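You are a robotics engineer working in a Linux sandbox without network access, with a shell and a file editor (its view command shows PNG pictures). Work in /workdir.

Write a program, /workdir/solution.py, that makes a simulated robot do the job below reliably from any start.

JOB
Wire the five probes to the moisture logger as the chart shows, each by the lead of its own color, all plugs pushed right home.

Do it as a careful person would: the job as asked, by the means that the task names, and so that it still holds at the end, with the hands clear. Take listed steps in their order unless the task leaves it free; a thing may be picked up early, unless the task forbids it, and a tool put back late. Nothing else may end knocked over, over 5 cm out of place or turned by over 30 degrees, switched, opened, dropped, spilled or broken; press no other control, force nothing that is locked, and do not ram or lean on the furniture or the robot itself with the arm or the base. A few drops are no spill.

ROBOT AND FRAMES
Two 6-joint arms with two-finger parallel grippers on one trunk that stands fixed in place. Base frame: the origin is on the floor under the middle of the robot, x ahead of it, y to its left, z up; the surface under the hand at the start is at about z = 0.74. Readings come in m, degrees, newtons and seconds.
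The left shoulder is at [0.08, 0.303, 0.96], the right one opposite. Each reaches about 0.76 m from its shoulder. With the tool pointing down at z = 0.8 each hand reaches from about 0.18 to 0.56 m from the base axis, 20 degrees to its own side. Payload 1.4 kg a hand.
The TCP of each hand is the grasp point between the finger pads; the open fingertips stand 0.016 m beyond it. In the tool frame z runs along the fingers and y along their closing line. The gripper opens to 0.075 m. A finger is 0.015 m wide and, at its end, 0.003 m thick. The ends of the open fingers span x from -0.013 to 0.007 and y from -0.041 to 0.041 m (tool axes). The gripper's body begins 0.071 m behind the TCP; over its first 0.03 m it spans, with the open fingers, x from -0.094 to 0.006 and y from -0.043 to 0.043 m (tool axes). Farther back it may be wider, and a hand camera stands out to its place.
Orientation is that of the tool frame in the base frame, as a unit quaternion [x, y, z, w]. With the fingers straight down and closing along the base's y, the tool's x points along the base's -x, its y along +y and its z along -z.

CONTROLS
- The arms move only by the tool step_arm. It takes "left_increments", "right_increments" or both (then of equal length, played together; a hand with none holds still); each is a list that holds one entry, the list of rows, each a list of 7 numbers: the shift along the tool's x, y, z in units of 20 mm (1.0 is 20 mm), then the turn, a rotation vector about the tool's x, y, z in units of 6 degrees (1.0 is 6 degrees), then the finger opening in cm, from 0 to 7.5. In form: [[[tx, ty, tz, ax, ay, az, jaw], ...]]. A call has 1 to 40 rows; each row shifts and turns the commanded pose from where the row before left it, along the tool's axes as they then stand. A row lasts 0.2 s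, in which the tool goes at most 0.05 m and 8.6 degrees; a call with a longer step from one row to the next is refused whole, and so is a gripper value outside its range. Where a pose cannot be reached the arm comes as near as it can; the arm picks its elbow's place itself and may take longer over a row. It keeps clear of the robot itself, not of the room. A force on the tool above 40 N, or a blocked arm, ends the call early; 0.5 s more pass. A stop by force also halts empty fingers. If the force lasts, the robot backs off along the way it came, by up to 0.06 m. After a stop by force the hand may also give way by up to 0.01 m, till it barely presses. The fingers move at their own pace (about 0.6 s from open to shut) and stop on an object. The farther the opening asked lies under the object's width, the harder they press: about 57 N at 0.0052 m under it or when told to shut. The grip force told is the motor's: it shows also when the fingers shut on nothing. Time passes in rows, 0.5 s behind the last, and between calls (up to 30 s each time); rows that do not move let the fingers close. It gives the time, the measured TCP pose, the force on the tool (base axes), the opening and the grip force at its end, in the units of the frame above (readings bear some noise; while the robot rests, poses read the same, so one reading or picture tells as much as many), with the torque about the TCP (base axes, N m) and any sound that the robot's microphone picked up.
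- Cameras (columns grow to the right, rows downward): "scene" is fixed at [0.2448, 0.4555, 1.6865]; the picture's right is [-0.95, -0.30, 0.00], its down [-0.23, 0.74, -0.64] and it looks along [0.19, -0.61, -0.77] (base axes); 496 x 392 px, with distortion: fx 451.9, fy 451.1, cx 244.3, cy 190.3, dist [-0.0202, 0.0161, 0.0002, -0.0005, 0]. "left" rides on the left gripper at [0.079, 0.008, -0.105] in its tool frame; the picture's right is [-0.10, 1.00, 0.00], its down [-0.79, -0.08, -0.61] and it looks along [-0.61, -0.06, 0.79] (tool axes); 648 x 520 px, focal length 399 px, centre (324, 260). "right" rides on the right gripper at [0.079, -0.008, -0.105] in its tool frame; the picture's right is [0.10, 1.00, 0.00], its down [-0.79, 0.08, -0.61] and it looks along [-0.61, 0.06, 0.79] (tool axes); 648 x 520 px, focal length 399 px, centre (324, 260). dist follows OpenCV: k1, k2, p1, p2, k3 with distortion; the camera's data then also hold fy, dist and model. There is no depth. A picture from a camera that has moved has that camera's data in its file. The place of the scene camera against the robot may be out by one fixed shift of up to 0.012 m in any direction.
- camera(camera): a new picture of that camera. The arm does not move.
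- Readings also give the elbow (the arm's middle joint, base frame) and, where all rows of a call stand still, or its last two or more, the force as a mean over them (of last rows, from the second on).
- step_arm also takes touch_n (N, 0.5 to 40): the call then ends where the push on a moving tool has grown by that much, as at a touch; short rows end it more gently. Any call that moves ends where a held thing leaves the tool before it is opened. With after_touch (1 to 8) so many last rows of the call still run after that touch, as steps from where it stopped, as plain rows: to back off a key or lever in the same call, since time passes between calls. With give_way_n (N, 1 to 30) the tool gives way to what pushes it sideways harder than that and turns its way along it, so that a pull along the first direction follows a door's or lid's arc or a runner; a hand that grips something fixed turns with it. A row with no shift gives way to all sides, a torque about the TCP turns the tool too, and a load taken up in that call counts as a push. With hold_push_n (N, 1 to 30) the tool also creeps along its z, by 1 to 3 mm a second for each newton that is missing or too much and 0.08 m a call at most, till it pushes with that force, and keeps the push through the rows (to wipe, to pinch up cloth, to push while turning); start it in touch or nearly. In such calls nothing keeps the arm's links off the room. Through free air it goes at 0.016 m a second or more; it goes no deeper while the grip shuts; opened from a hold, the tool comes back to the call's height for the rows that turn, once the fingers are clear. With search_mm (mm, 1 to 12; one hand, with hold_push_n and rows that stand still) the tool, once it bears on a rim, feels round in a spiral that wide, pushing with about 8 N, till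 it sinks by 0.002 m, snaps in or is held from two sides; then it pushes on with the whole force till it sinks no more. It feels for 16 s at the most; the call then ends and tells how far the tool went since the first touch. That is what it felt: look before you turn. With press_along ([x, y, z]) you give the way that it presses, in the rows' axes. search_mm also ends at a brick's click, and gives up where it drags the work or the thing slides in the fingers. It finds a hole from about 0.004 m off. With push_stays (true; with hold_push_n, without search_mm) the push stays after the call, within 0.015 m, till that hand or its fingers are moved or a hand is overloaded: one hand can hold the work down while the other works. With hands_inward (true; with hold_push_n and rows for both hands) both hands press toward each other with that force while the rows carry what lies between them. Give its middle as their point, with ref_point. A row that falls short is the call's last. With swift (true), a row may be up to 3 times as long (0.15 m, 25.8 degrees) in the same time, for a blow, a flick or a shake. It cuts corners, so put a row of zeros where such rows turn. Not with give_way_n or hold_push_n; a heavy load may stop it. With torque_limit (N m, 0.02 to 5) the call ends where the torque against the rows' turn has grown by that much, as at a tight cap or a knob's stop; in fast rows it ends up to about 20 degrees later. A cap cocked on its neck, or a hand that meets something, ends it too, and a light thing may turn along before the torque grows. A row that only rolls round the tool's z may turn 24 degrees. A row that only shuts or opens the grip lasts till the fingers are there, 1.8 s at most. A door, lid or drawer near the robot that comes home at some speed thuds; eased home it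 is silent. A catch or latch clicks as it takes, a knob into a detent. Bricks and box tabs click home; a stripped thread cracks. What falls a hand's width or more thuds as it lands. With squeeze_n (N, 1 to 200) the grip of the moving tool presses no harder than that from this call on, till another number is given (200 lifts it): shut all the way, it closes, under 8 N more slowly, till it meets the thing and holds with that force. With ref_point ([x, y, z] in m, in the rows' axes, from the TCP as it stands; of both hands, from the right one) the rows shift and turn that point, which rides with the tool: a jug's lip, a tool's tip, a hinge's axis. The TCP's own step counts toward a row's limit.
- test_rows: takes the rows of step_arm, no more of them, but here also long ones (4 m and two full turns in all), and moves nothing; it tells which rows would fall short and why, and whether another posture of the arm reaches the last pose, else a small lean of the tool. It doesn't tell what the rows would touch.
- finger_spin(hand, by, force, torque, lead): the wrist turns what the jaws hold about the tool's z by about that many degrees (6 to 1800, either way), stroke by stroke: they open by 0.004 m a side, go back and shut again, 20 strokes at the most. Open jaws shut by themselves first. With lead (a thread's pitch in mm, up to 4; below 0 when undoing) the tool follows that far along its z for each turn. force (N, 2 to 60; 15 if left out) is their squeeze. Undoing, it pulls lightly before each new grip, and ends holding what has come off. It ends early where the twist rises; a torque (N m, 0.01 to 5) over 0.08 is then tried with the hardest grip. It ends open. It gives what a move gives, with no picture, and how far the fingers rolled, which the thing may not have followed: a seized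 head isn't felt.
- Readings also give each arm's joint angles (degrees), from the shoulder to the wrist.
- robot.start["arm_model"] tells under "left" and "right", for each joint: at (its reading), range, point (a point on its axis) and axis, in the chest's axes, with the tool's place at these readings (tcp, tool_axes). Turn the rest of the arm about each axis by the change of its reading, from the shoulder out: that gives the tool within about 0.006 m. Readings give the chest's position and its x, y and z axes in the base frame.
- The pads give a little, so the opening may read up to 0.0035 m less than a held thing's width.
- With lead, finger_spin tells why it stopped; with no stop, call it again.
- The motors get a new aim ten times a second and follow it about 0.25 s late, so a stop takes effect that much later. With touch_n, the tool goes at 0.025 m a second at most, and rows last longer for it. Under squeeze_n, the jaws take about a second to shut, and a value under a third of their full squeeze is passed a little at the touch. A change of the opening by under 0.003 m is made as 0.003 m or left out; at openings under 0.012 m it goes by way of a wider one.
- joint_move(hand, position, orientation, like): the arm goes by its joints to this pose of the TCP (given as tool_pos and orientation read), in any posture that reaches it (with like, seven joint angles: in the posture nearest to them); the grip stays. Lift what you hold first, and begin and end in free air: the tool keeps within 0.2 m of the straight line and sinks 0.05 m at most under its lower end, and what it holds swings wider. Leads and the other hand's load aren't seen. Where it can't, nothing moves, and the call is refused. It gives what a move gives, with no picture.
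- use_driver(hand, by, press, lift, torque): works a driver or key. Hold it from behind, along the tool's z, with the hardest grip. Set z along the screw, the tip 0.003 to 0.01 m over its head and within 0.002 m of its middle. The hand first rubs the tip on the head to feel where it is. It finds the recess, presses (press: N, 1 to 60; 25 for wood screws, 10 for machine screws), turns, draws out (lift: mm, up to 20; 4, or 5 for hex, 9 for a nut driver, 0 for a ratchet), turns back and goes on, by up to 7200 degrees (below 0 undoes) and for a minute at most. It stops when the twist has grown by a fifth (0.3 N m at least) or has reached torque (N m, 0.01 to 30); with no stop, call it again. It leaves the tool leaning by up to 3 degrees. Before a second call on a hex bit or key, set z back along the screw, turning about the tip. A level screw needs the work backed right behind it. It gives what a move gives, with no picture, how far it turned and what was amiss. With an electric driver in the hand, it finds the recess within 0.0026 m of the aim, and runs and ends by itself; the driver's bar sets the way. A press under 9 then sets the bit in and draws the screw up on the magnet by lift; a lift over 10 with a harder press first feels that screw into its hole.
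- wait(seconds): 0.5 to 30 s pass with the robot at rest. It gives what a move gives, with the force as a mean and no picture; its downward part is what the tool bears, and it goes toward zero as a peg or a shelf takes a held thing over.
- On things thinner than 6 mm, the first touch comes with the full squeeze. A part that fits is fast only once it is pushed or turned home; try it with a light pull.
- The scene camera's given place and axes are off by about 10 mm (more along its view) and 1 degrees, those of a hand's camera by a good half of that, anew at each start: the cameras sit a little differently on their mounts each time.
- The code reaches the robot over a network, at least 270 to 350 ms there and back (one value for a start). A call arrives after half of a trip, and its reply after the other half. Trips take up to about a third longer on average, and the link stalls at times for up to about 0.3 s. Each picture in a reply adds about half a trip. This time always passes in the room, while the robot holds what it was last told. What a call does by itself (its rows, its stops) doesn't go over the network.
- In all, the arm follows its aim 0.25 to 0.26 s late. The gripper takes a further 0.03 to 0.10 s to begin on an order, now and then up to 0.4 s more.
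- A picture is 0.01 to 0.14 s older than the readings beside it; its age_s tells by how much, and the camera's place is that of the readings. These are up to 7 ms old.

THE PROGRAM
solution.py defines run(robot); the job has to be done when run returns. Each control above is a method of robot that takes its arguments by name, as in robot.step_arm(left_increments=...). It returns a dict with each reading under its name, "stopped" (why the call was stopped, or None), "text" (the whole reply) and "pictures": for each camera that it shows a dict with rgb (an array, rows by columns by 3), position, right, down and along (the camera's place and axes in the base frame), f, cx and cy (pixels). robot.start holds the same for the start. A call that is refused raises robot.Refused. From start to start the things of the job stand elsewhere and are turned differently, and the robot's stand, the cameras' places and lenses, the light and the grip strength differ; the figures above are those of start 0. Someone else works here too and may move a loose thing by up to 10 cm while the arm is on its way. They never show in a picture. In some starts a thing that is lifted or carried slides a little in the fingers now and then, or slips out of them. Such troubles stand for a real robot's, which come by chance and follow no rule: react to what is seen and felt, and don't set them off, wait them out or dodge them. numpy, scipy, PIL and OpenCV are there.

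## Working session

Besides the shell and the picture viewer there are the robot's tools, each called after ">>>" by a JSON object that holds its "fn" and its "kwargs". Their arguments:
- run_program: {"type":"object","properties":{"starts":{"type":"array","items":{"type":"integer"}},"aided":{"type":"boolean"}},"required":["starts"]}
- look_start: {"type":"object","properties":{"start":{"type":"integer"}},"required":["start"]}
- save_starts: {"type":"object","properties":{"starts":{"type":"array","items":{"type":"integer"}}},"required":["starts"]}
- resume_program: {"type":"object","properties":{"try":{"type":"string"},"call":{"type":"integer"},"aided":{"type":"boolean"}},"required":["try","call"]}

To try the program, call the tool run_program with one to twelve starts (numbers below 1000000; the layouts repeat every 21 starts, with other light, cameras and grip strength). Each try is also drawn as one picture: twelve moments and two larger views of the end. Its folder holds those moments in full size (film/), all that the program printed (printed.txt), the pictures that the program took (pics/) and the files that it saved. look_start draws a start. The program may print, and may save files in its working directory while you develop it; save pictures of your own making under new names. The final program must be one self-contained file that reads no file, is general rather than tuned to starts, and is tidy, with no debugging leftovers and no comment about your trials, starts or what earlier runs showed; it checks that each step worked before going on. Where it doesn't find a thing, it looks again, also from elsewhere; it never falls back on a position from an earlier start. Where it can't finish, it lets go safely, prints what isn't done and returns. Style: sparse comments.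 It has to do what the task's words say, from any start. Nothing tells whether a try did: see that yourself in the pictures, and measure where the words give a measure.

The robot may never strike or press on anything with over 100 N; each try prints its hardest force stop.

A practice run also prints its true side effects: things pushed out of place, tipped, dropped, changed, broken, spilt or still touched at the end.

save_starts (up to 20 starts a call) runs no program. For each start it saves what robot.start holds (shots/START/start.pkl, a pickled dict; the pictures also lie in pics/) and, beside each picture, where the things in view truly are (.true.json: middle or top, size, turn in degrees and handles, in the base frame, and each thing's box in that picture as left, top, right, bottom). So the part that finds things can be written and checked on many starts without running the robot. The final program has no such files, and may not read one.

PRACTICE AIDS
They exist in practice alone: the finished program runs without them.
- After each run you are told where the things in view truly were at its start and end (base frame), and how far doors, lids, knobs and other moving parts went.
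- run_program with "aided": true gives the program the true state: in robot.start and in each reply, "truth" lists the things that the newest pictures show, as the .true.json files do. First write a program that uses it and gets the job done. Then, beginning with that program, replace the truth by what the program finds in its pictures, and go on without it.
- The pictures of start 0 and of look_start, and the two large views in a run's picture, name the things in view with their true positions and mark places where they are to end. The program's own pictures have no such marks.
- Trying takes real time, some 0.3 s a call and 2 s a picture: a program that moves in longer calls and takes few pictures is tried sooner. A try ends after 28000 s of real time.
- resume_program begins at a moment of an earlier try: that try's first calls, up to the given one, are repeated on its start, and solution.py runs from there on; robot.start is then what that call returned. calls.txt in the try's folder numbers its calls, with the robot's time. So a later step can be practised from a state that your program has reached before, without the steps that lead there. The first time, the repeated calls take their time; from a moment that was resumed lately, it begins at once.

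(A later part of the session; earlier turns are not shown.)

>>> {"fn": "run_program", "kwargs": {"starts": [0,1,3,10,12,15], "aided": true}}

```text
start 0: the program ran to its end; ended at 1954 s after 956 calls; force stops 0; side effects: none; picture: runs/026_start0/film.png
truly, at the start (base frame, m): blue probe lead middle [0.395, -0.561, 0.743]; blue probe plug middle [0.35, -0.442, 0.746], turned 19.0 degrees; blue probe plug middle [0.397, -0.433, 0.746], turned 34.0 degrees; green probe lead middle [0.666, -0.275, 0.743]; green probe plug middle [0.614, -0.166, 0.746], turned -161.0 degrees; green probe plug middle [0.657, -0.144, 0.746], turned -159.0 degrees; yellow probe lead middle [0.361, -0.073, 0.743]; yellow probe plug middle [0.328, 0.04, 0.746], turned 141.0 degrees; yellow probe plug middle [0.376, 0.043, 0.746], turned 10.0 degrees; white probe lead middle [0.593, 0.059, 0.743]; white probe plug middle [0.502, 0.153, 0.746], turned -171.0 degrees; white probe plug middle [0.547, 0.167, 0.746], turned -171.0 degrees; red probe lead middle [0.689, -0.582, 0.743]; red probe plug middle [0.669, -0.456, 0.746], turned 37.0 degrees; red probe plug middle [0.718, -0.458, 0.746], turned 168.0 degrees; moisture logger middle [0.379, -0.265, 0.762], turned -89.0 degrees
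truly, at the end (base frame, m): blue probe lead middle [0.484, -0.154, 0.824]; blue probe plug middle [0.386, -0.184, 0.797], turned 39.0 degrees; blue probe plug middle [0.509, -0.154, 0.822], turned 151.0 degrees; green probe lead middle [0.478, -0.098, 0.834]; green probe plug middle [0.386, -0.229, 0.797], turned 48.0 degrees; green probe plug middle [0.508, 0.014, 0.822], turned -81.0 degrees; yellow probe lead middle [0.483, -0.365, 0.797]; yellow probe plug middle [0.385, -0.274, 0.797], turned 15.0 degrees; yellow probe plug middle [0.496, -0.423, 0.822], turned -149.0 degrees; white probe lead middle [0.472, -0.454, 0.829]; white probe plug middle [0.385, -0.319, 0.797], turned 142.0 degrees; white probe plug middle [0.486, -0.569, 0.822], turned -96.0 degrees; red probe lead middle [0.449, -0.3, 0.844]; red probe plug middle [0.384, -0.363, 0.797], turned -92.0 degrees; red probe plug middle [0.513, -0.282, 0.822], turned -8.0 degrees; air probe stand middle [0.486, -0.569, 0.775], turned -109.0 degrees
open: []

start 1: the program ran to its end; ended at 1733 s after 817 calls; force stops 0; side effects: none; picture: runs/026_start1/film.png
truly, at the start (base frame, m): blue probe lead middle [0.373, -0.512, 0.743]; blue probe plug middle [0.366, -0.385, 0.746], turned -1.0 degrees; blue probe plug middle [0.413, -0.391, 0.746], turned 23.0 degrees; green probe lead middle [0.648, -0.265, 0.743]; green probe plug middle [0.593, -0.154, 0.746], turned -165.0 degrees; green probe plug middle [0.637, -0.135, 0.746], turned -162.0 degrees; yellow probe lead middle [0.382, 0.097, 0.743]; yellow probe plug middle [0.35, 0.221, 0.746], turned 36.0 degrees; yellow probe plug middle [0.398, 0.224, 0.746], turned 15.0 degrees; white probe lead middle [0.568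, 0.168, 0.743]; white probe plug middle [0.472, 0.243, 0.746], turned 166.0 degrees; white probe plug middle [0.52, 0.24, 0.746], turned 161.0 degrees; red probe lead middle [0.616, -0.634, 0.743]; red probe plug middle [0.594, -0.509, 0.746], turned -170.0 degrees; air probe stand middle [0.467, -0.498, 0.775], turned -86.0 degrees; door slab core middle [0.506, -0.348, 0.775], turned -78.0 degrees
truly, at the end (base frame, m): blue probe lead middle [0.489, -0.102, 0.821]; blue probe plug middle [0.506, -0.069, 0.822], turned 16.0 degrees; green probe lead middle [0.47, -0.015, 0.836]; green probe plug middle [0.51, 0.1, 0.822], turned 17.0 degrees; white probe lead middle [0.464, -0.373, 0.829]; white probe plug middle [0.466, -0.498, 0.822], turned 166.0 degrees; red probe lead middle [0.488, -0.247, 0.821]; air probe stand middle [0.466, -0.498, 0.775], turned -86.0 degrees
open: []

start 3: the program ran to its end; ended at 1822 s after 852 calls; force stops 0; side effects: none; picture: runs/026_start3/film.png
truly, at the start (base frame, m): blue probe lead middle [0.292, -0.562, 0.737]; blue probe plug middle [0.341, -0.443, 0.746], turned -35.0 degrees; blue probe plug middle [0.38, -0.471, 0.746], turned -35.0 degrees; green probe lead middle [0.662, -0.324, 0.743]; green probe plug middle [0.585, -0.222, 0.746], turned -171.0 degrees; green probe plug middle [0.628, -0.2, 0.746], turned -162.0 degrees; yellow probe lead middle [0.415, 0.11, 0.743]; yellow probe plug middle [0.435, 0.215, 0.746], turned 148.0 degrees; yellow probe plug middle [0.483, 0.219, 0.746], turned 9.0 degrees; white probe lead middle [0.697, -0.001, 0.743]; white probe plug middle [0.625, 0.1, 0.746], turned -156.0 degrees; white probe plug middle [0.666, 0.126, 0.746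], turned -154.0 degrees; red probe lead middle [0.618, -0.549, 0.743]; red probe plug middle [0.645, -0.425, 0.746], turned 14.0 degrees; red probe plug middle [0.689, -0.444, 0.746], turned 146.0 degrees; moisture logger middle [0.378, -0.22, 0.762], turned -89.0 degrees
truly, at the end (base frame, m): blue probe lead middle [0.491, -0.1, 0.82]; blue probe plug middle [0.404, -0.108, 0.797], turned -28.0 degrees; blue probe plug middle [0.501, -0.06, 0.822], turned -1.0 degrees; green probe lead middle [0.452, -0.024, 0.825]; green probe plug middle [0.398, -0.152, 0.797], turned 61.0 degrees; green probe plug middle [0.506, 0.097, 0.822], turned -145.0 degrees; yellow probe lead middle [0.477, -0.314, 0.823]; yellow probe plug middle [0.392, -0.197, 0.797], turned -76.0 degrees; yellow probe plug middle [0.504, -0.372, 0.822], turned -17.0 degrees; white probe lead middle [0.464, -0.399, 0.839]; white probe plug middle [0.386, -0.242, 0.797], turned 110.0 degrees; white probe plug middle [0.481, -0.54, 0.822], turned -111.0 degrees; red probe lead middle [0.48, -0.245, 0.815]; red probe plug middle [0.38, -0.286, 0.797], turned -58.0 degrees; red probe plug middle [0.488, -0.207, 0.822], turned -53.0 degrees; long walnut block middle [0.352, 0.645, 0.749], turned -91.0 degrees
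open: []

start 10: the program ran to its end; ended at 2219 s after 1130 calls; force stops 0; side effects: none; picture: runs/026_start10/film.png
truly, at the start (base frame, m): blue probe lead middle [0.389, -0.601, 0.743]; blue probe plug middle [0.355, -0.481, 0.746], turned 15.0 degrees; blue probe plug middle [0.402, -0.471, 0.746], turned 22.0 degrees; green probe lead middle [0.581, -0.262, 0.743]; green probe plug middle [0.605, -0.133, 0.746], turned 140.0 degrees; green probe plug middle [0.646, -0.159, 0.746], turned 142.0 degrees; yellow probe lead middle [0.356, 0.003, 0.743]; yellow probe plug middle [0.369, 0.13, 0.746], turned 16.0 degrees; yellow probe plug middle [0.415, 0.117, 0.746], turned -5.0 degrees; white probe lead middle [0.635, 0.076, 0.743]; white probe plug middle [0.609, 0.201, 0.746], turned -168.0 degrees; red probe lead middle [0.676, -0.563, 0.743]; red probe plug middle [0.651, -0.438, 0.746], turned 39.0 degrees; red probe plug middle [0.699, -0.437, 0.746], turned 170.0 degrees; moisture logger middle [0.38, -0.26, 0.762], turned -87.0 degrees; door slab core middle [0.512, -0.415, 0.775], turned -89.0 degrees
truly, at the end (base frame, m): blue probe lead middle [0.484, -0.148, 0.813]; blue probe plug middle [0.388, -0.19, 0.797], turned -32.0 degrees; blue probe plug middle [0.5, -0.101, 0.822], turned -4.0 degrees; green probe lead middle [0.468, -0.077, 0.818]; green probe plug middle [0.39, -0.235, 0.797], turned -95.0 degrees; green probe plug middle [0.502, 0.032, 0.822], turned -113.0 degrees; yellow probe lead middle [0.48, -0.37, 0.831]; yellow probe plug middle [0.392, -0.28, 0.797], turned -59.0 degrees; yellow probe plug middle [0.512, -0.415, 0.822], turned -150.0 degrees; white probe lead middle [0.463,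 -0.473, 0.825]; white probe plug middle [0.394, -0.325, 0.797], turned 105.0 degrees; white probe plug middle [0.475, -0.582, 0.822], turned -75.0 degrees; red probe lead middle [0.51, -0.332, 0.828]; red probe plug middle [0.504, -0.261, 0.823], turned 173.0 degrees; red probe plug middle [0.395, -0.37, 0.797], turned 75.0 degrees; long walnut block middle [0.352, 0.595, 0.749], turned -91.0 degrees
open: []

start 12: the program crashed; ended at 2602 s after 1400 calls; force stops 0; side effects: ml yellow lead b is still touched; ml yellow lead is still touched; picture: runs/026_start12/film.png
truly, at the start (base frame, m): blue probe lead middle [0.492, -0.546, 0.743]; blue probe plug middle [0.424, -0.442, 0.746], turned 32.0 degrees; blue probe plug middle [0.466, -0.419, 0.746], turned 39.0 degrees; green probe lead middle [0.667, -0.313, 0.743]; green probe plug middle [0.665, -0.198, 0.746], turned 139.0 degrees; green probe plug middle [0.709, -0.219, 0.746], turned 143.0 degrees; yellow probe lead middle [0.474, 0.094, 0.743]; yellow probe plug middle [0.418, 0.196, 0.746], turned 176.0 degrees; yellow probe plug middle [0.457, 0.224, 0.746], turned 42.0 degrees; white probe lead middle [0.621, 0.127, 0.743]; white probe plug middle [0.619, 0.258, 0.746], turned 140.0 degrees; white probe plug middle [0.66, 0.232, 0.746], turned 135.0 degrees; red probe lead middle [0.642, -0.518, 0.743]; red probe plug middle [0.662, -0.39, 0.746], turned 146.0 degrees; red probe plug middle [0.706, -0.41, 0.746], turned 150.0 degrees; moisture logger middle [0.437, -0.208, 0.762], turned -89.0 degrees
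truly, at the end (base frame, m): blue probe lead middle [0.512, -0.076, 0.81]; blue probe plug middle [0.445, 0.007, 0.797], turned -28.0 degrees; blue probe plug middle [0.563, -0.063, 0.822], turned 17.0 degrees; green probe lead middle [0.682, -0.308, 0.743]; green probe plug middle [0.674, -0.181, 0.747], turned 132.0 degrees; green probe plug middle [0.709, -0.218, 0.747], turned 150.0 degrees; yellow probe lead middle [0.528, -0.232, 0.841]; yellow probe plug middle [0.437, -0.083, 0.797], turned -55.0 degrees; yellow probe plug middle [0.591, -0.362, 0.836], turned -71.0 degrees; white probe lead middle [0.621, 0.127, 0.743]; white probe plug middle [0.619, 0.258, 0.746], turned 140.0 degrees; white probe plug middle [0.66, 0.232, 0.746], turned 135.0 degrees; red probe lead middle [0.642, -0.518, 0.743]; red probe plug middle [0.662, -0.39, 0.747], turned 145.0 degrees; red probe plug middle [0.706, -0.41, 0.746], turned 150.0 degrees; door slab core middle [0.597, -0.364, 0.775], turned -86.0 degrees
Traceback (most recent call last):
  File "solution.py", line 2131, in run
    job.wire(colour)
    ~~~~~~~~^^^^^^^^
  File "solution.py", line 2114, in wire
    moves = 0 if self.advance(colour, self.open_ends(colour)[0], 9 + 4 * moves) else moves + 1
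                 ~~~~~~~~~~~~^^^^^^^^^^^^^^^^^^^^^^^^^^^^^^^^^^^^^^^^^^^^^^^^^^
  File "solution.py", line 2085, in advance
    self.plug_in(colour, end, grasp, goal)
    ~~~~~~~~~~~~^^^^^^^^^^^^^^^^^^^^^^^^^^
  File "solution.py", line 2068, in plug_in
    if ready and self.seat(arm, colour, end, trail):
                 ~~~~~~~~~^^^^^^^^^^^^^^^^^^^^^^^^^
  File "solution.py", line 2048, in seat
    if self.insert(arm, colour, end, trail):
       ~~~~~~~~~~~^^^^^^^^^^^^^^^^^^^^^^^^^
  File "solution.py", line 2010, in insert
    return self.push_home(arm, hole, away, level)
           ~~~~~~~~~~~~~~^^^^^^^^^^^^^^^^^^^^^^^^
  File "solution.py", line 2028, in push_home
    arm.press(-force * UP, 2)
    ~~~~~~~~~^^^^^^^^^^^^^^^^
  File "solution.py", line 540, in press
    return self.play(np.linspace(self.kin.inverse(*self.aim), aim, rows + 1)[1:], 1)
           ~~~~~~~~~^^^^^^^^^^^^^^^^^^^^^^^^^^^^^^^^^^^^^^^^^^^^^^^^^^^^^^^^^^^^^^^^
  File "solution.py", line 434, in play
    self.settle()
    ~~~~~~~~~~~^^
  File "solution.py", line 443, in settle
    self.read(self.robot.joint_move(hand=self.side, position=p.tolist(), like=np.insert(np.degrees(q), 2, 0).tolist(),
              ~~~~~~~~~~~~~~~~~~~~~^^^^^^^^^^^^^^^^^^^^^^^^^^^^^^^^^^^^^^^^^^^^^^^^^^^^^^^^^^^^^^^^^^^^^^^^^^^^^^^^^^^
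  File "solution.py", line 183, in f
    if _N[0]>PARAM.get('limit',1500): raise SystemError('limit')
                                      ^^^^^^^^^^^^^^^^^^^^^^^^^^
SystemError: limit

start 15: the program crashed; ended at 2910 s after 1400 calls; force stops 0; side effects: ml white lead a is still touched; picture: runs/026_start15/film.png
truly, at the start (base frame, m): blue probe lead middle [0.289, -0.043, 0.736]; blue probe plug middle [0.328, 0.078, 0.746], turned -30.0 degrees; blue probe plug middle [0.369, 0.054, 0.746], turned -31.0 degrees; green probe lead middle [0.636, 0.259, 0.743]; green probe plug middle [0.598, 0.381, 0.746], turned 169.0 degrees; green probe plug middle [0.646, 0.386, 0.746], turned 178.0 degrees; yellow probe lead middle [0.322, 0.586, 0.743]; yellow probe plug middle [0.328, 0.713, 0.746], turned -2.0 degrees; yellow probe plug middle [0.374, 0.702, 0.746], turned -3.0 degrees; white probe lead middle [0.651, 0.529, 0.743]; white probe plug middle [0.588, 0.641, 0.746], turned 178.0 degrees; white probe plug middle [0.634, 0.656, 0.746], turned -172.0 degrees; red probe lead middle [0.637, -0.037, 0.743]; red probe plug middle [0.601, 0.085, 0.746], turned 44.0 degrees; red probe plug middle [0.649, 0.09, 0.746], turned 175.0 degrees; air probe stand middle [0.52, -0.005, 0.775], turned -97.0 degrees
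truly, at the end (base frame, m): blue probe lead middle [0.459, 0.422, 0.818]; blue probe plug middle [0.378, 0.478, 0.798], turned -28.0 degrees; blue probe plug middle [0.509, 0.441, 0.822], turned 39.0 degrees; green probe lead middle [0.486, 0.528, 0.823]; green probe plug middle [0.383, 0.434, 0.798], turned 26.0 degrees; green probe plug middle [0.499, 0.607, 0.822], turned 61.0 degrees; yellow probe lead middle [0.469, 0.254, 0.818]; yellow probe plug middle [0.387, 0.389, 0.797], turned -44.0 degrees; yellow probe plug middle [0.504, 0.146, 0.822], turned -154.0 degrees; white probe lead middle [0.389, 0.242, 0.791]; white probe plug middle [0.382, 0.101, 0.807], turned 137.0 degrees; white probe plug middle [0.392, 0.344, 0.797], turned -117.0 degrees; red probe lead middle [0.507, 0.271, 0.827]; red probe plug middle [0.397, 0.299, 0.797], turned 10.0 degrees; red probe plug middle [0.506, 0.285, 0.822], turned -155.0 degrees; door slab core middle [0.504, 0.146, 0.775], turned -91.0 degrees
Traceback (most recent call last):
  File "solution.py", line 2131, in run
    job.wire(colour)
    ~~~~~~~~^^^^^^^^
  File "solution.py", line 2114, in wire
    moves = 0 if self.advance(colour, self.open_ends(colour)[0], 9 + 4 * moves) else moves + 1
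                 ~~~~~~~~~~~~^^^^^^^^^^^^^^^^^^^^^^^^^^^^^^^^^^^^^^^^^^^^^^^^^^
  File "solution.py", line 2085, in advance
    self.plug_in(colour, end, grasp, goal)
    ~~~~~~~~~~~~^^^^^^^^^^^^^^^^^^^^^^^^^^
  File "solution.py", line 2063, in plug_in
    ready = self.stand_up(arm, colour, angle_of(gripped(grasp)), goal)
  File "solution.py", line 1944, in stand_up
    self.lever(arm, colour, wall, held, goal, 0.012 + 0.004 * stroke - (norm(plug[0] - PINCH) + 0.002 - LEVER) / 2)
    ~~~~~~~~~~^^^^^^^^^^^^^^^^^^^^^^^^^^^^^^^^^^^^^^^^^^^^^^^^^^^^^^^^^^^^^^^^^^^^^^^^^^^^^^^^^^^^^^^^^^^^^^^^^^^^^
  File "solution.py", line 1919, in lever
    if not (go(p - 0.02 * inward + 0.06 * UP, R) and arm.move(p - 0.015 * inward, R, 0.015, 0)):
            ~~^^^^^^^^^^^^^^^^^^^^^^^^^^^^^^^^^^
  File "solution.py", line 492, in travel
    return self.follow(self.line(now, first, 0.03) + across + self.line(last, (p, R), 0.025))
           ~~~~~~~~~~~^^^^^^^^^^^^^^^^^^^^^^^^^^^^^^^^^^^^^^^^^^^^^^^^^^^^^^^^^^^^^^^^^^^^^^^
  File "solution.py", line 467, in follow
    return self.play(self.leading([q for q in track if self.kin.margin(q) > -3]), rest)
           ~~~~~~~~~^^^^^^^^^^^^^^^^^^^^^^^^^^^^^^^^^^^^^^^^^^^^^^^^^^^^^^^^^^^^^^^^^^^
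  File "solution.py", line 428, in play
    reply = self.robot.step_arm(**{self.side + "_increments": [rows]}, **options)
  File "solution.py", line 183, in f
    if _N[0]>PARAM.get('limit',1500): raise SystemError('limit')
                                      ^^^^^^^^^^^^^^^^^^^^^^^^^^
SystemError: limit
```

```bash
cd /workdir && python3 dg.py 026_start0 026_start1 026_start3 026_start10 | cut -c1-230
```

```text
== runs/026_start0
55 y (324,36>93)(373,39>92)v1 port:3.8 GR[-24,0,15][-4,0,0][-3,2,0] 68 W 4 49 W 15? 18? -7 30 HO 33 Ht3...ppp SEATED
116 y (357,30>112)v1 probe:3.6 GR[-12,0,0][-2,0,2][-1,1,2] 82? W 28 28 26 27 24 44 W 22? 23 1 28 27 Ht1...ppp SEATED
186 b (345,-450>99)(392,-441>96)v1 port:0.6 GR[0,0,15][-1,-2,2][0,-3,2] 68 W 21? 22? 25? 28 HO 28 Ht1...p SEATED
239 b (364,100>85)v1 probe:11.1 GL[0,0,0][2,-1,3][2,0,3] put[353,70]
260 b (389,81>119)v1 probe:7.5 GR[0,0,0][3,-1,2][3,-1,2] 82 W 25? 25? 15? 38 W 22? 22? 15? 38 W -5? 18? 15? 33 54 Ht3..ppp STOP@328p STOP@330p STOP@332p STOP@334pp STOP@337p STOP@339p STOP@341p STOP@343p SEATED
347 w (500,145>107)(546,159>108)v1 port:inf GL[0,0,-12][1,3,4][1,0,4] put[386,-89] HO
371 w (385,-57>-90)v1 port:0.3 GR[0,0,15][-2,2,0][-2,4,1] 68 W 54? 54 53 26 45 W 37? 40? 24? 37 W 29? 28? 27? 28 HO logger 31 H-t4 30 Ht4.....pppp SEATED
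471 w (392,-614>-96)v1 probe:0.5 GR[0,0,15] ! replan 1.2[-2,0,1][-2,-2,1] 77 W 28? 35? 37? 22 23 Ht1...pp SEATED
520 g (614,-175>104)(657,-150>112)v1 port:7.7 GR[0,-12,8] ! replan 7.7[-2,3,2][-1,0,4] 86 W 38 54 23 43 W 24? 27? 41? 33 W 39? 36? 36 W 48? 31? 44? 32 HO 31 Ht8....................... 33 34 Ht11..pppppppp SEATED
722 g (360,72>87)v1 probe:7.9 GR[-36,0,0][1,0,2][2,1,1] 85 W 6? 6? 36? 29 29 Ht1...ppp SEATED
776 r (666,-461>86)(714,-463>86)v1 port:inf GR[180,24,0][3,-1,1][3,2,3] put[372,-444] HO
796 r (372,-478>116)v1 port:4.2 GR[0,0,0][2,0,3][2,0,3] 82 W 21 45 W 30? 11? 7? 27 HO logger 28 Ht1....pppppp SEATED
868 r v1 probe:inf tr0.32 tr0.44 r (393,-648>-67)v6 probe:13.7 GR[180,-8,0][-2,-2,-1][-1,-4,0] put[337,-617]
898 r (361,-593>-65)v1 probe:4.8 GR[36,0,15][-3,0,0][-2,-1,1] 69 W 27? 16? 20? 28 sock 39 H-t4 30 Ht4...ppp SEATED
== runs/026_start1
54 b (355,-391>80)(402,-397>81)v1 port:0.5 GR[0,0,15][-2,-2,1][-1,-5,1] 67 W 29? 22? 26? 26 HO 27 Ht1...pp SEATED
106 b (380,-445>-110)v1 probe:2.6 GR[0,0,0][0,3,3][1,2,3] 82? W 12 51 W 5? 17 42 W 31? 16 41 W 33? 11 41 45 Ht5..... STOP@184p STOP@186p STOP@188p STOP@190p STOP@192p STOP@194p SEATED
198 y (340,217>92)(389,220>92)v1 port:15.3 GR[180,0,-33][0,-3,-2][0,1,-2] put[361,-392] HO
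225 logger y (362,-429>122)v1 port:3.5 GR[-12,0,0] unseen[1,-1,2][2,-3,2] 87 W 54 21 43 W 27? 33? 10? 34 W 30? 36? 33 HO logger 37 35 Ht2...pppp SEATED
303 y (349,-494>-99)v1 probe:1.0 GR[0,0,15][-2,2,1][-2,3,1] 67 W -6? -5? -4? 36 W 22? 20? -6 25 23 Ht1....pp SEATED
368 w (462,240>84)(509,236>84)v1 port:29.1 GL[180,0,0][-1,0,6][-1,3,6] put[367,0] HO
392 w (367,32>-74)v1 port:2.0 GR[0,0,8][0,0,0][1,4,0] 76 W 37? 44? -9? 28 HO logger 26 Ht1.....p SEATED
458 w (378,48>119)v1 probe:1.3 GR[0,0,0][1,-1,1][1,-3,2] 85 W 28? 20? 14? 50 W 51? 38? 51? 34 W 42? 51? 35 W 52? 47? 32 36 Ht8...ppp STOP@544ppppp SEATED
552 r (539,-532>105)(585,-516>108)v1 port:13.7 GR[0,-8,-12][1,1,2][2,-1,2] put[374,-352] HO
572 logger r (368,-382>115)v1 port:1.8 GR[0,0,8][0,-2,1][1,-4,2] 76 W 13? 4? 2? 28 HO 29 Ht2...ppp SEATED
623 r (358,-549>-70)v1 probe:4.9 GR[24,0,15][-2,0,1][-1,2,1] 70 W 28? 22? 33? 28 30 Ht2....ppp SEATED
679 g (628,-141>111)v1 port:13.0 GR[0,-16,-12][3,-1,2][3,-4,3] put[376,-365] HO
700 g (370,-395>71)v1 port:0.2 GR[0,0,15][-1,-2,1][-1,-4,1] 67 W -3? 29? 32? 27 HO 25 H-t5 27 H-t5 30 Ht5...pppp SEATED
761 g (290,73>117)v1 probe:-2.0 GL[0,0,15][0,0,1][1,-1,1] 67 W 13? 45? 31? 30 33 32 Ht2..ppp SEATED logger
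== runs/026_start3
54 b (343,-448>56)(382,-475>57)v1 port:1.3 GR[0,0,15][-2,-3,2][-1,0,2] 67 W 46? 31? 28? 26 HO 26 Ht2...ppp SEATED
107 b (381,-463>-103)v1 probe:0.5 GR[0,0,8][-2,1,2][-2,0,3] 74 W 27 24 46 W 6? 16 42 W 8? 20 30 36 38 40 W 13 41 43 Ht5..p STOP@180p STOP@182p STOP@184p STOP@186p STOP@188p SEATED
192 y (433,211>94)(482,216>95)v1 port:27.8 GL[180,0,0][-2,3,1][-2,8,1] put[392,-41] HO
215 y (387,-4>-109)v1 port:3.1 GR[0,0,0][2,-2,2][2,0,2] 84 W -7? -10? -10? -10? -6? 23? FAILED put[387,-401] HO
257 logger y (385,-417>110)v1 port:-0.5 GR[0,0,15] unseen[-1,-1,1][0,-4,2] 67 W 42 33? 4 23 HO 24 Ht1...p SEATED
308 y (412,-525>-58)v1 probe:12.1 GR[180,-8,-12][2,-2,1][3,-7,2] put[403,-468]
327 y (420,-467>-57)v1 probe:6.1 GR[24,6,15][-1,0,1][-1,6,2] 66 W 22? 16? 54? 36 W 40? 33? 34? 27 27 Ht3...ppp SEATED
389 g (588,-222>113)(631,-201>114)v1 port:6.9 GR[0,-12,8] ! replan 6.6[-1,0,3][0,-4,4] 86 W 54? 27? 23? 31 W 39? 32? 29 HO logger 31 H-t8 31 Ht7...ppp SEATED
457 g (337,123>98)v1 probe:-1.4 GL[0,0,15][-1,-1,-5][-1,-1,-5] 67 W 9? 10? 8? 52 W 47? 27? 25? 35 W 13? 26? 34 W 38? 39? 34 35 Ht7.....ppp STOP@559p STOP@561p STOP@563ppp SEATED
569 r (648,-426>72)(692,-446>71)v1 port:11.2 GR[0,-24,0][1,-1,2][1,-4,4] put[385,-380] HO
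592 logger r (379,-410>125)v1 port:1.0 GR[0,0,15] unseen[-2,-3,0][-1,-5,1] 67 W 42? 33? 34? 26 HO 28 Ht1...ppp SEATED
641 r (403,-640>-88)v1 probe:8.7 GR[24,0,0][0,-1,2][0,2,2] 85 W 54 54 28 18? 34 W 31? 37? 30 32 Ht4...ppp SEATED
703 w (628,93>123)(667,120>123)v1 port:inf GL[18,-8,-33][1,1,-1][1,1,1] put[370,-14] HO
727 w (370,20>-117)v1 port:4.9 GR[0,0,0][1,1,2][0,2,2] 85 W 37? 36? 6? 31 W 50? 3? 29 HO 31 Ht4...ppppp SEATED
797 w (374,-566>-96)v1 probe:-0.0 GR[12,0,15][-1,0,1][-1,3,1] 82? W 41? 49? 31? 25 25 Ht1...p SEATED
== runs/026_start10
54 b (361,-485>101)(409,-475>99)v1 port:1.2 GR[0,0,15][-2,-2,0][-1,-5,0] 67 W 6 47 W 13? 13? -10 21 HO 23 Ht1...pp SEATED
116 b (383,-491>-101)v1 probe:0.7 GR[0,0,8][-2,1,2][-2,3,2] 74 W 17 50 W 9 46 W -9 4 38 W -7 40 42 Ht5....p STOP@191p STOP@193p STOP@195p STOP@197p STOP@199p SEATED
203 y (373,126>74)(419,112>69)v1 port:inf GR[180,8,-12][-1,0,0][0,3,1] put[381,-441] HO
229 logger y (383,-478>118)v1 port:0.5 GR[0,0,8][0,-2,1][0,-5,2] 75 W 53 16 39 W 15? 0 12 25 HO logger 28 H-t8 logger 27 Ht2...ppp SEATED
295 y (379,-530>-100)v1 probe:0.5 GR[0,0,15][-3,1,1][-3,3,1] 67 W 25? 22 -10? 20 22 Ht2...p SEATED
344 w (569,179>111)(613,197>111)v1 port:inf GL[-162,0,0][-3,0,8][-3,3,8] put[393,-60] HO
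369 w (389,-28>-93)v1 port:2.0 GR[0,0,8][-2,2,1][-1,5,1] 74 W -4? 0? 54? 34 W 50? 44? 28 HO 29 Ht4...ppp SEATED
434 w (375,-588>-87)v1 probe:0.4 GR[12,0,15][-3,0,0][-3,2,0] 67 W 45? -4? 19? 19 20 Ht2...............p SEATED
543 g (610,-131>55)(649,-157>60)v1 port:14.8 GR[180,8,-24][5,-1,2][5,3,3] put[378,-61] HO
565 g (386,-35>-48)v1 port:0.2 GR[0,0,15][-3,1,1][-2,3,1] 68 W -10? 22? 47? 20 HO 21 Ht0...pp SEATED
616 g (385,85>94)v1 probe:5.5 GL[0,0,15][-2,0,3][-2,-4,3] 67 W 32? 41? 53 53 66 W 54 43 54 54? 65 W 54 54 53 54 65 W 54 54 54 64 FAILED put[371,58]
698 g (384,34>173)v1 probe:3.9 GR[-12,0,0][0,1,2][0,1,2] 84 W 36? 44? 2? 46 W 19? 44? 44 W 24? 36? 42 40 H-t1 40 H-t3 41 H-t3 44 H-t2 43 41 H-t1 41 H-t2 41 H-t3 43 H-t2 sock 42 FAILED put[371,58]
790 g v1 probe:inf logger tr0.28 tr0.47 g (428,60>171)v6 probe:22.6 GL[0,0,-33] unseen
808 g (423,60>168)v1 probe:21.5 GL[0,-8,-24] unseen unseen[2,-2,2][4,-3,5] put[387,46]
827 g (407,8>107)v1 probe:1.2 GR[0,-6,8][-2,2,2][-2,-3,3] 75 W 53? 25? 29? 51 W 53? 11? 19? 45 W 22? 11? 19? 48 W 19? 5? 9? 40 39 Ht5.. STOP@906p STOP@908p STOP@910p STOP@912p STOP@914p SEATED
918 r (704,-438>89)v1 port:inf GRn[180,35,0][2,0,2][2,4,4][2,4,5] put[385,-434] HO
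944 logger r (390,-461>68)v1 port:-0.2 GR[0,0,15][-3,-1,1][-2,-2,1] 74 W 17 48 W 16? 14? -9? 23 HO 26 Ht1.....ppp SEATED
1014 r (387,-662>-84)v1 probe:10.1 GR[180,-8,0][-2,-2,-2][-1,-5,-1] put[376,-38]
1034 r (393,-64>132)v1 probe:5.3 GR[0,-6,0][2,-3,3][2,-10,4] 82? W 7? 16? 21? 38 W -3? 8? 8? 32 W 2? 11? 30 42 34 Ht13...p STOP@1104pp STOP@1107p STOP@1109p STOP@1111p STOP@1113p STOP@1115p STOP@1117p STOP@1119p SEATED logger
```

```bash
cd /workdir && python3 dg.py 026_start12 026_start15 | cut -c1-330
```

```text
== runs/026_start12
55 b (414,-445>115)(455,-422>118)v1 port:1.4 GR[0,0,15][-1,-1,3][-1,-2,3] 69 W 31? 28? 22? 22 HO 22 H-t3 22 H-t3 25 Ht2..ppp SEATED
110 b (502,-403>-85)v1 probe:inf GR[52,0,-33][4,-2,4][5,2,4] put[374,91]
130 b (414,44>137)v1 probe:3.4 GR[0,0,0][1,1,2][2,-1,2] 82? W 14? 29? 21? 34 34 Ht2..p STOP@171p STOP@173p STOP@175p STOP@177p STOP@179p STOP@181p STOP@183p STOP@185p STOP@187p STOP@189p STOP@191p STOP@193p STOP@195p 39 35 Ht6................................ 36 FAILED put[374,91]
326 b (392,74>-151)v1 probe:10.2 GL[0,0,0][0,0,4][2,3,4] put[374,91]
347 b (384,70>-172)v1 probe:4.9 GR[0,-6,0][0,1,1][1,-3,2] 87 W 54? 42? 54? 39 W 53? 21? 36 37 Ht3...p STOP@404p STOP@406p STOP@408p SEATED
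412 y (406,193>132)(444,221>126)v1 port:13.5 GR[0,-24,0][2,1,-1][2,-2,1] put[418,-387] HO
438 y (416,-419>119)v1 port:0.3 GR[0,0,8][-1,-2,4][-1,-2,4] 74 W 25? 24? 1 27 HO 27 Ht2...ppp SEATED
489 y (426,-513>-109)v1 probe:0.9 GR[0,0,15][-3,-1,3][-2,3,4] 68 W 34 28 29 29 38 W 29 31 31 37 W 23? 27 32 37 W 27? 29 34 37 36 H-t2 41 H-t2 41 H-t0 39 H-t1 38 37 H-t2 38 H-t3 45 H-t2 40 H-t4 35 FAILED put[436,-466]
600 logger y (460,-435>175)v1 probe:7.1 GR[-36,0,0][1,-1,5] STOP@612[2,2,4] 87? W 48? -6? 53? -2? 0? 2? FAILED put[435,-446]
640 y (446,-403>-127)v1 probe:5.6 GR[-36,0,8][-2,0,5][-2,3,5] 77 W 54 54 54 56 W 53? 54 54? 56 W 54? 54 54? 57 W 54? 54? 54? 56 FAILED put[435,-446]
713 logger y (438,-417>-143)v1 probe:3.4 GR[12,0,0][-1,0,5][0,2,5] 86 W 29 25 21 46 W 40? 42? 20 42 W 14? 14 19 41 W 37? 13? 16 39 40 H-t0 40 H-t0 38 H-t1 41 H-t1 38 38 H-t1 39 H-t2 46 H-t1 39 H-t6 39 FAILED put[433,-429]
821 sock logger y (440,-397>-152)v1 probe:1.9 GR[0,0,0][2,0,5][3,2,5] 82 W 23 49 W 23 47 W 42? 19 45 W 13? 16 42 42 Ht1.. STOP@886p STOP@888p STOP@890p STOP@892p STOP@894p STOP@896p STOP@898p STOP@900p STOP@902p STOP@904p STOP@906p STOP@908p STOP@910p STOP@912p 47 FAILED put[475,-410]
921 logger y (469,-376>-139)v1 probe:4.0 GR[-24,0,0][-1,2,5][0,5,6] 82 W 52? 13? 16 46 W 14 45 W 13? 15 54 41 42 W 20 42 42 Ht2.. STOP@993p STOP@995p STOP@997p STOP@999p STOP@1001p STOP@1003p STOP@1005p STOP@1007p STOP@1009p STOP@1011p STOP@1013p STOP@1015p STOP@1017p STOP@1019p 46 FAILED put[464,-400]
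1028 logger y (460,-364>-147)v1 probe:2.7 GR[0,6,0][0,2,4][1,5,5] 82 W 17? 19? 13? 45 W 9? 15 43 W 8? 14? 26 42 W 30? 13 43 43 Ht2.. STOP@1101p STOP@1103p STOP@1105p STOP@1107p STOP@1109p STOP@1111p STOP@1113p STOP@1115p STOP@1117p STOP@1119p STOP@1121p STOP@1123p STOP@1125p STOP@1127p 43 41 Ht2.. STOP@1140p STOP@1142p STOP@1144
1175 logger y (455,-346>-148)v1 probe:2.3 GR[-12,0,0][-1,1,5][0,4,6] 82 W 43? 15 46 W 26? 14 44 W 14? 32 52 44 43 41 W 15 42 43 Ht1.. STOP@1248p STOP@1250p STOP@1252p STOP@1254p STOP@1256p STOP@1258p STOP@1260p STOP@1262p STOP@1264p STOP@1266p STOP@1268p STOP@1270p STOP@1272p STOP@1274p 42 42 Ht1.. STOP@1287p STOP@1289p STOP@129
1322 y (454,-329>-152)v1 probe:1.2 GR[0,0,0][1,0,5][2,2,5] 82 W 54? 23? 40? 76 W 12? 26? 52? 65 W 53? 54? 52 44 44 42 W 14 42 41 Ht1.. STOP@1398p STOP@1400
== runs/026_start15
57 b (319,80>59)(361,56>59)v1 port:1.4 GL[0,0,15][-3,-2,1][-2,-1,1] 67 W 25? 23 40? 18 HO 24 Ht1..p SEATED
102 b (392,72>-103)v1 probe:3.1 GL[0,0,0][2,1,4][2,0,4] 82 W 53 30 28 35 42 42 42 W 8 22 41 W 33? 14 39 W 28? 11 30 32 39 39 Ht3..p STOP@183p STOP@185p STOP@187p STOP@189p STOP@191p STOP@193p STOP@195p STOP@197p STOP@199p STOP@201p STOP@203p STOP@205p STOP@207p 42 44 H-t5 39 H-t8 36 Ht2...p SEATED
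238 y (312,719>77)(358,708>78)v1 port:15.7 GL[180,0,-12][0,0,4][0,2,4] put[371,122] HO
260 y (376,88>107)v1 port:-0.4 GL[0,0,15][-2,-1,1][-1,-3,2] 71 W 54 54 54 67 W 54 52 50 54 54 56 W 54 54 54 54 26 41 W 0 11? 15 41 HO logger 44 H-t2 45 Ht2.....pppppp SEATED
369 y v1 probe:inf tr0.4 y (365,42>-87)v3 probe:2.0 GL[12,0,15][-3,1,3][-2,-1,3] 67 W 14 43 W 27? 11? 13 35 W 26? 2? 33 37 34 Ht4..p STOP@440p STOP@442p STOP@444p STOP@446p STOP@448p STOP@450p STOP@452p STOP@454p STOP@456p STOP@458p STOP@460p SEATED
464 g (585,394>97)(631,400>96)v1 port:7.3 GL[-12,-6,0][0,5,4][0,3,5] 87 W 30? 51? 51? 41 W 34? 30? 15? 36 W 38? 32? 26? 32 HO logger 43 H-t7 sock 42 H-t6 33 Ht7...p REACH@550p REACH@552p REACH@554p REACH@556p STOP@558p STOP@560p REACH@562p REACH@564p REACH@566p REACH@568p REACH@570p REACH@572p REACH@574p SEATED
578 g (402,106>-85)v1 probe:0.5 GL[0,6,15][-3,2,3][-4,9,3] 68 W 50? 52? 49? 34 W 13? 37? 31 31 Ht4...ppp STOP@638p STOP@640p STOP@642p STOP@644pp STOP@647p STOP@649p STOP@651p STOP@653p SEATED
657 w (616,667>110)(571,652>108)v2 port:inf GLn[0,-35,0][2,-3,3][3,-6,4][3,-6,6] put[391,190] HO
686 w (433,176>27)v1 port:inf GLn[-18,0,10][-2,-1,4][-2,1,4] put[391,190] HO
708 w (382,161>60)v1 port:-0.1 GL[0,0,15][-2,-2,3][-2,2,3] 68 W 35 21 47 W 27? 22? 20? 27 HO logger 30 H-t2 28 H-t2 33 Ht2..ppp SEATED
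774 w (438,29>-101)v1 probe:5.6 GL[0,0,0][1,1,4][2,1,4] 83? W 51? 54? 31? 72 73 73? FAILED put[394,57]
818 w (401,89>-133)v1 probe:2.7 GL[12,0,0][-2,1,4][-1,1,4] 86? W 17? 35? 37? 82 82 82 W 23? 29? 32? 74 73 73? FAILED put[394,57]
874 w (401,87>-129)v1 probe:3.2 GL[12,0,0][-1,0,4][0,0,4] 86? W 46? 54? 54? 87? 86? 87? FAILED put[394,57]
913 w (401,89>-136)v1 probe:2.9 GL[0,6,0][0,2,4][1,8,4] 86? W 15? 32? 52? 86? 86? 86? FAILED put[394,57]
953 w (401,89>-136)v1 probe:2.9 GL[0,6,0][0,3,4][1,10,4] 86? W 53? 35? 54? 87? 86? 86? FAILED put[394,57]
993 w (401,90>-135)v1 probe:3.0 GL[0,0,0][2,1,4][2,0,4] 86? W 53? 54? 50? 86? 85? 86? FAILED put[394,57]
1032 w (400,89>-136)v1 probe:2.8 GL[0,6,0][0,1,4][0,9,4] 86? W 47? 54? 34? 87? 86? 88? FAILED put[394,57]
1072 w (398,87>-136)v1 probe:2.7 GL[12,0,0][1,-1,4][1,0,4] 85? W 17? 35? 40? 85? 84? 83? FAILED put[394,57]
1111 w (401,89>-134)v1 probe:2.7 GL[12,0,0][0,1,4][-1,0,4] 85? W 38? 34? 53? 86? 87? 86? FAILED put[394,57]
1150 r (595,91>97)(642,97>91)v1 port:19.8 GL[0,-16,-12][-1,1,3][1,-2,4] put[365,175] HO
1170 r (368,145>116)v1 port:0.1 GL[0,0,15][0,-1,2][0,-2,2] 67 W 53? 49 51 54 20 39 W 35? 11? 18 41 W 32? 8? 14 39 W 4? 40? 10? 37 HO 43 44 H-t8 40 H-t8 40 H-t6 37 38 H-t2 logger 38 H-t2 38 Ht2...pp SEATED
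1288 r (391,36>-107)v1 probe:5.2 GL[0,0,0][1,-1,4][1,-1,4] 85 W -10? 32? -10? 55 W 11? 53? 52? 31 32 Ht0..p SEATED
1346 w (394,89>-145)v1 probe:1.8 GL[0,0,0][1,-2,4][1,-1,4] 86? W 45? 52? 52? 77 77? 79? FAILED put[375,76]
1385 w (381,105>-130)v1 probe:2.6 GL[0,6,0][2,0,4][3,8,4] 85? W
```

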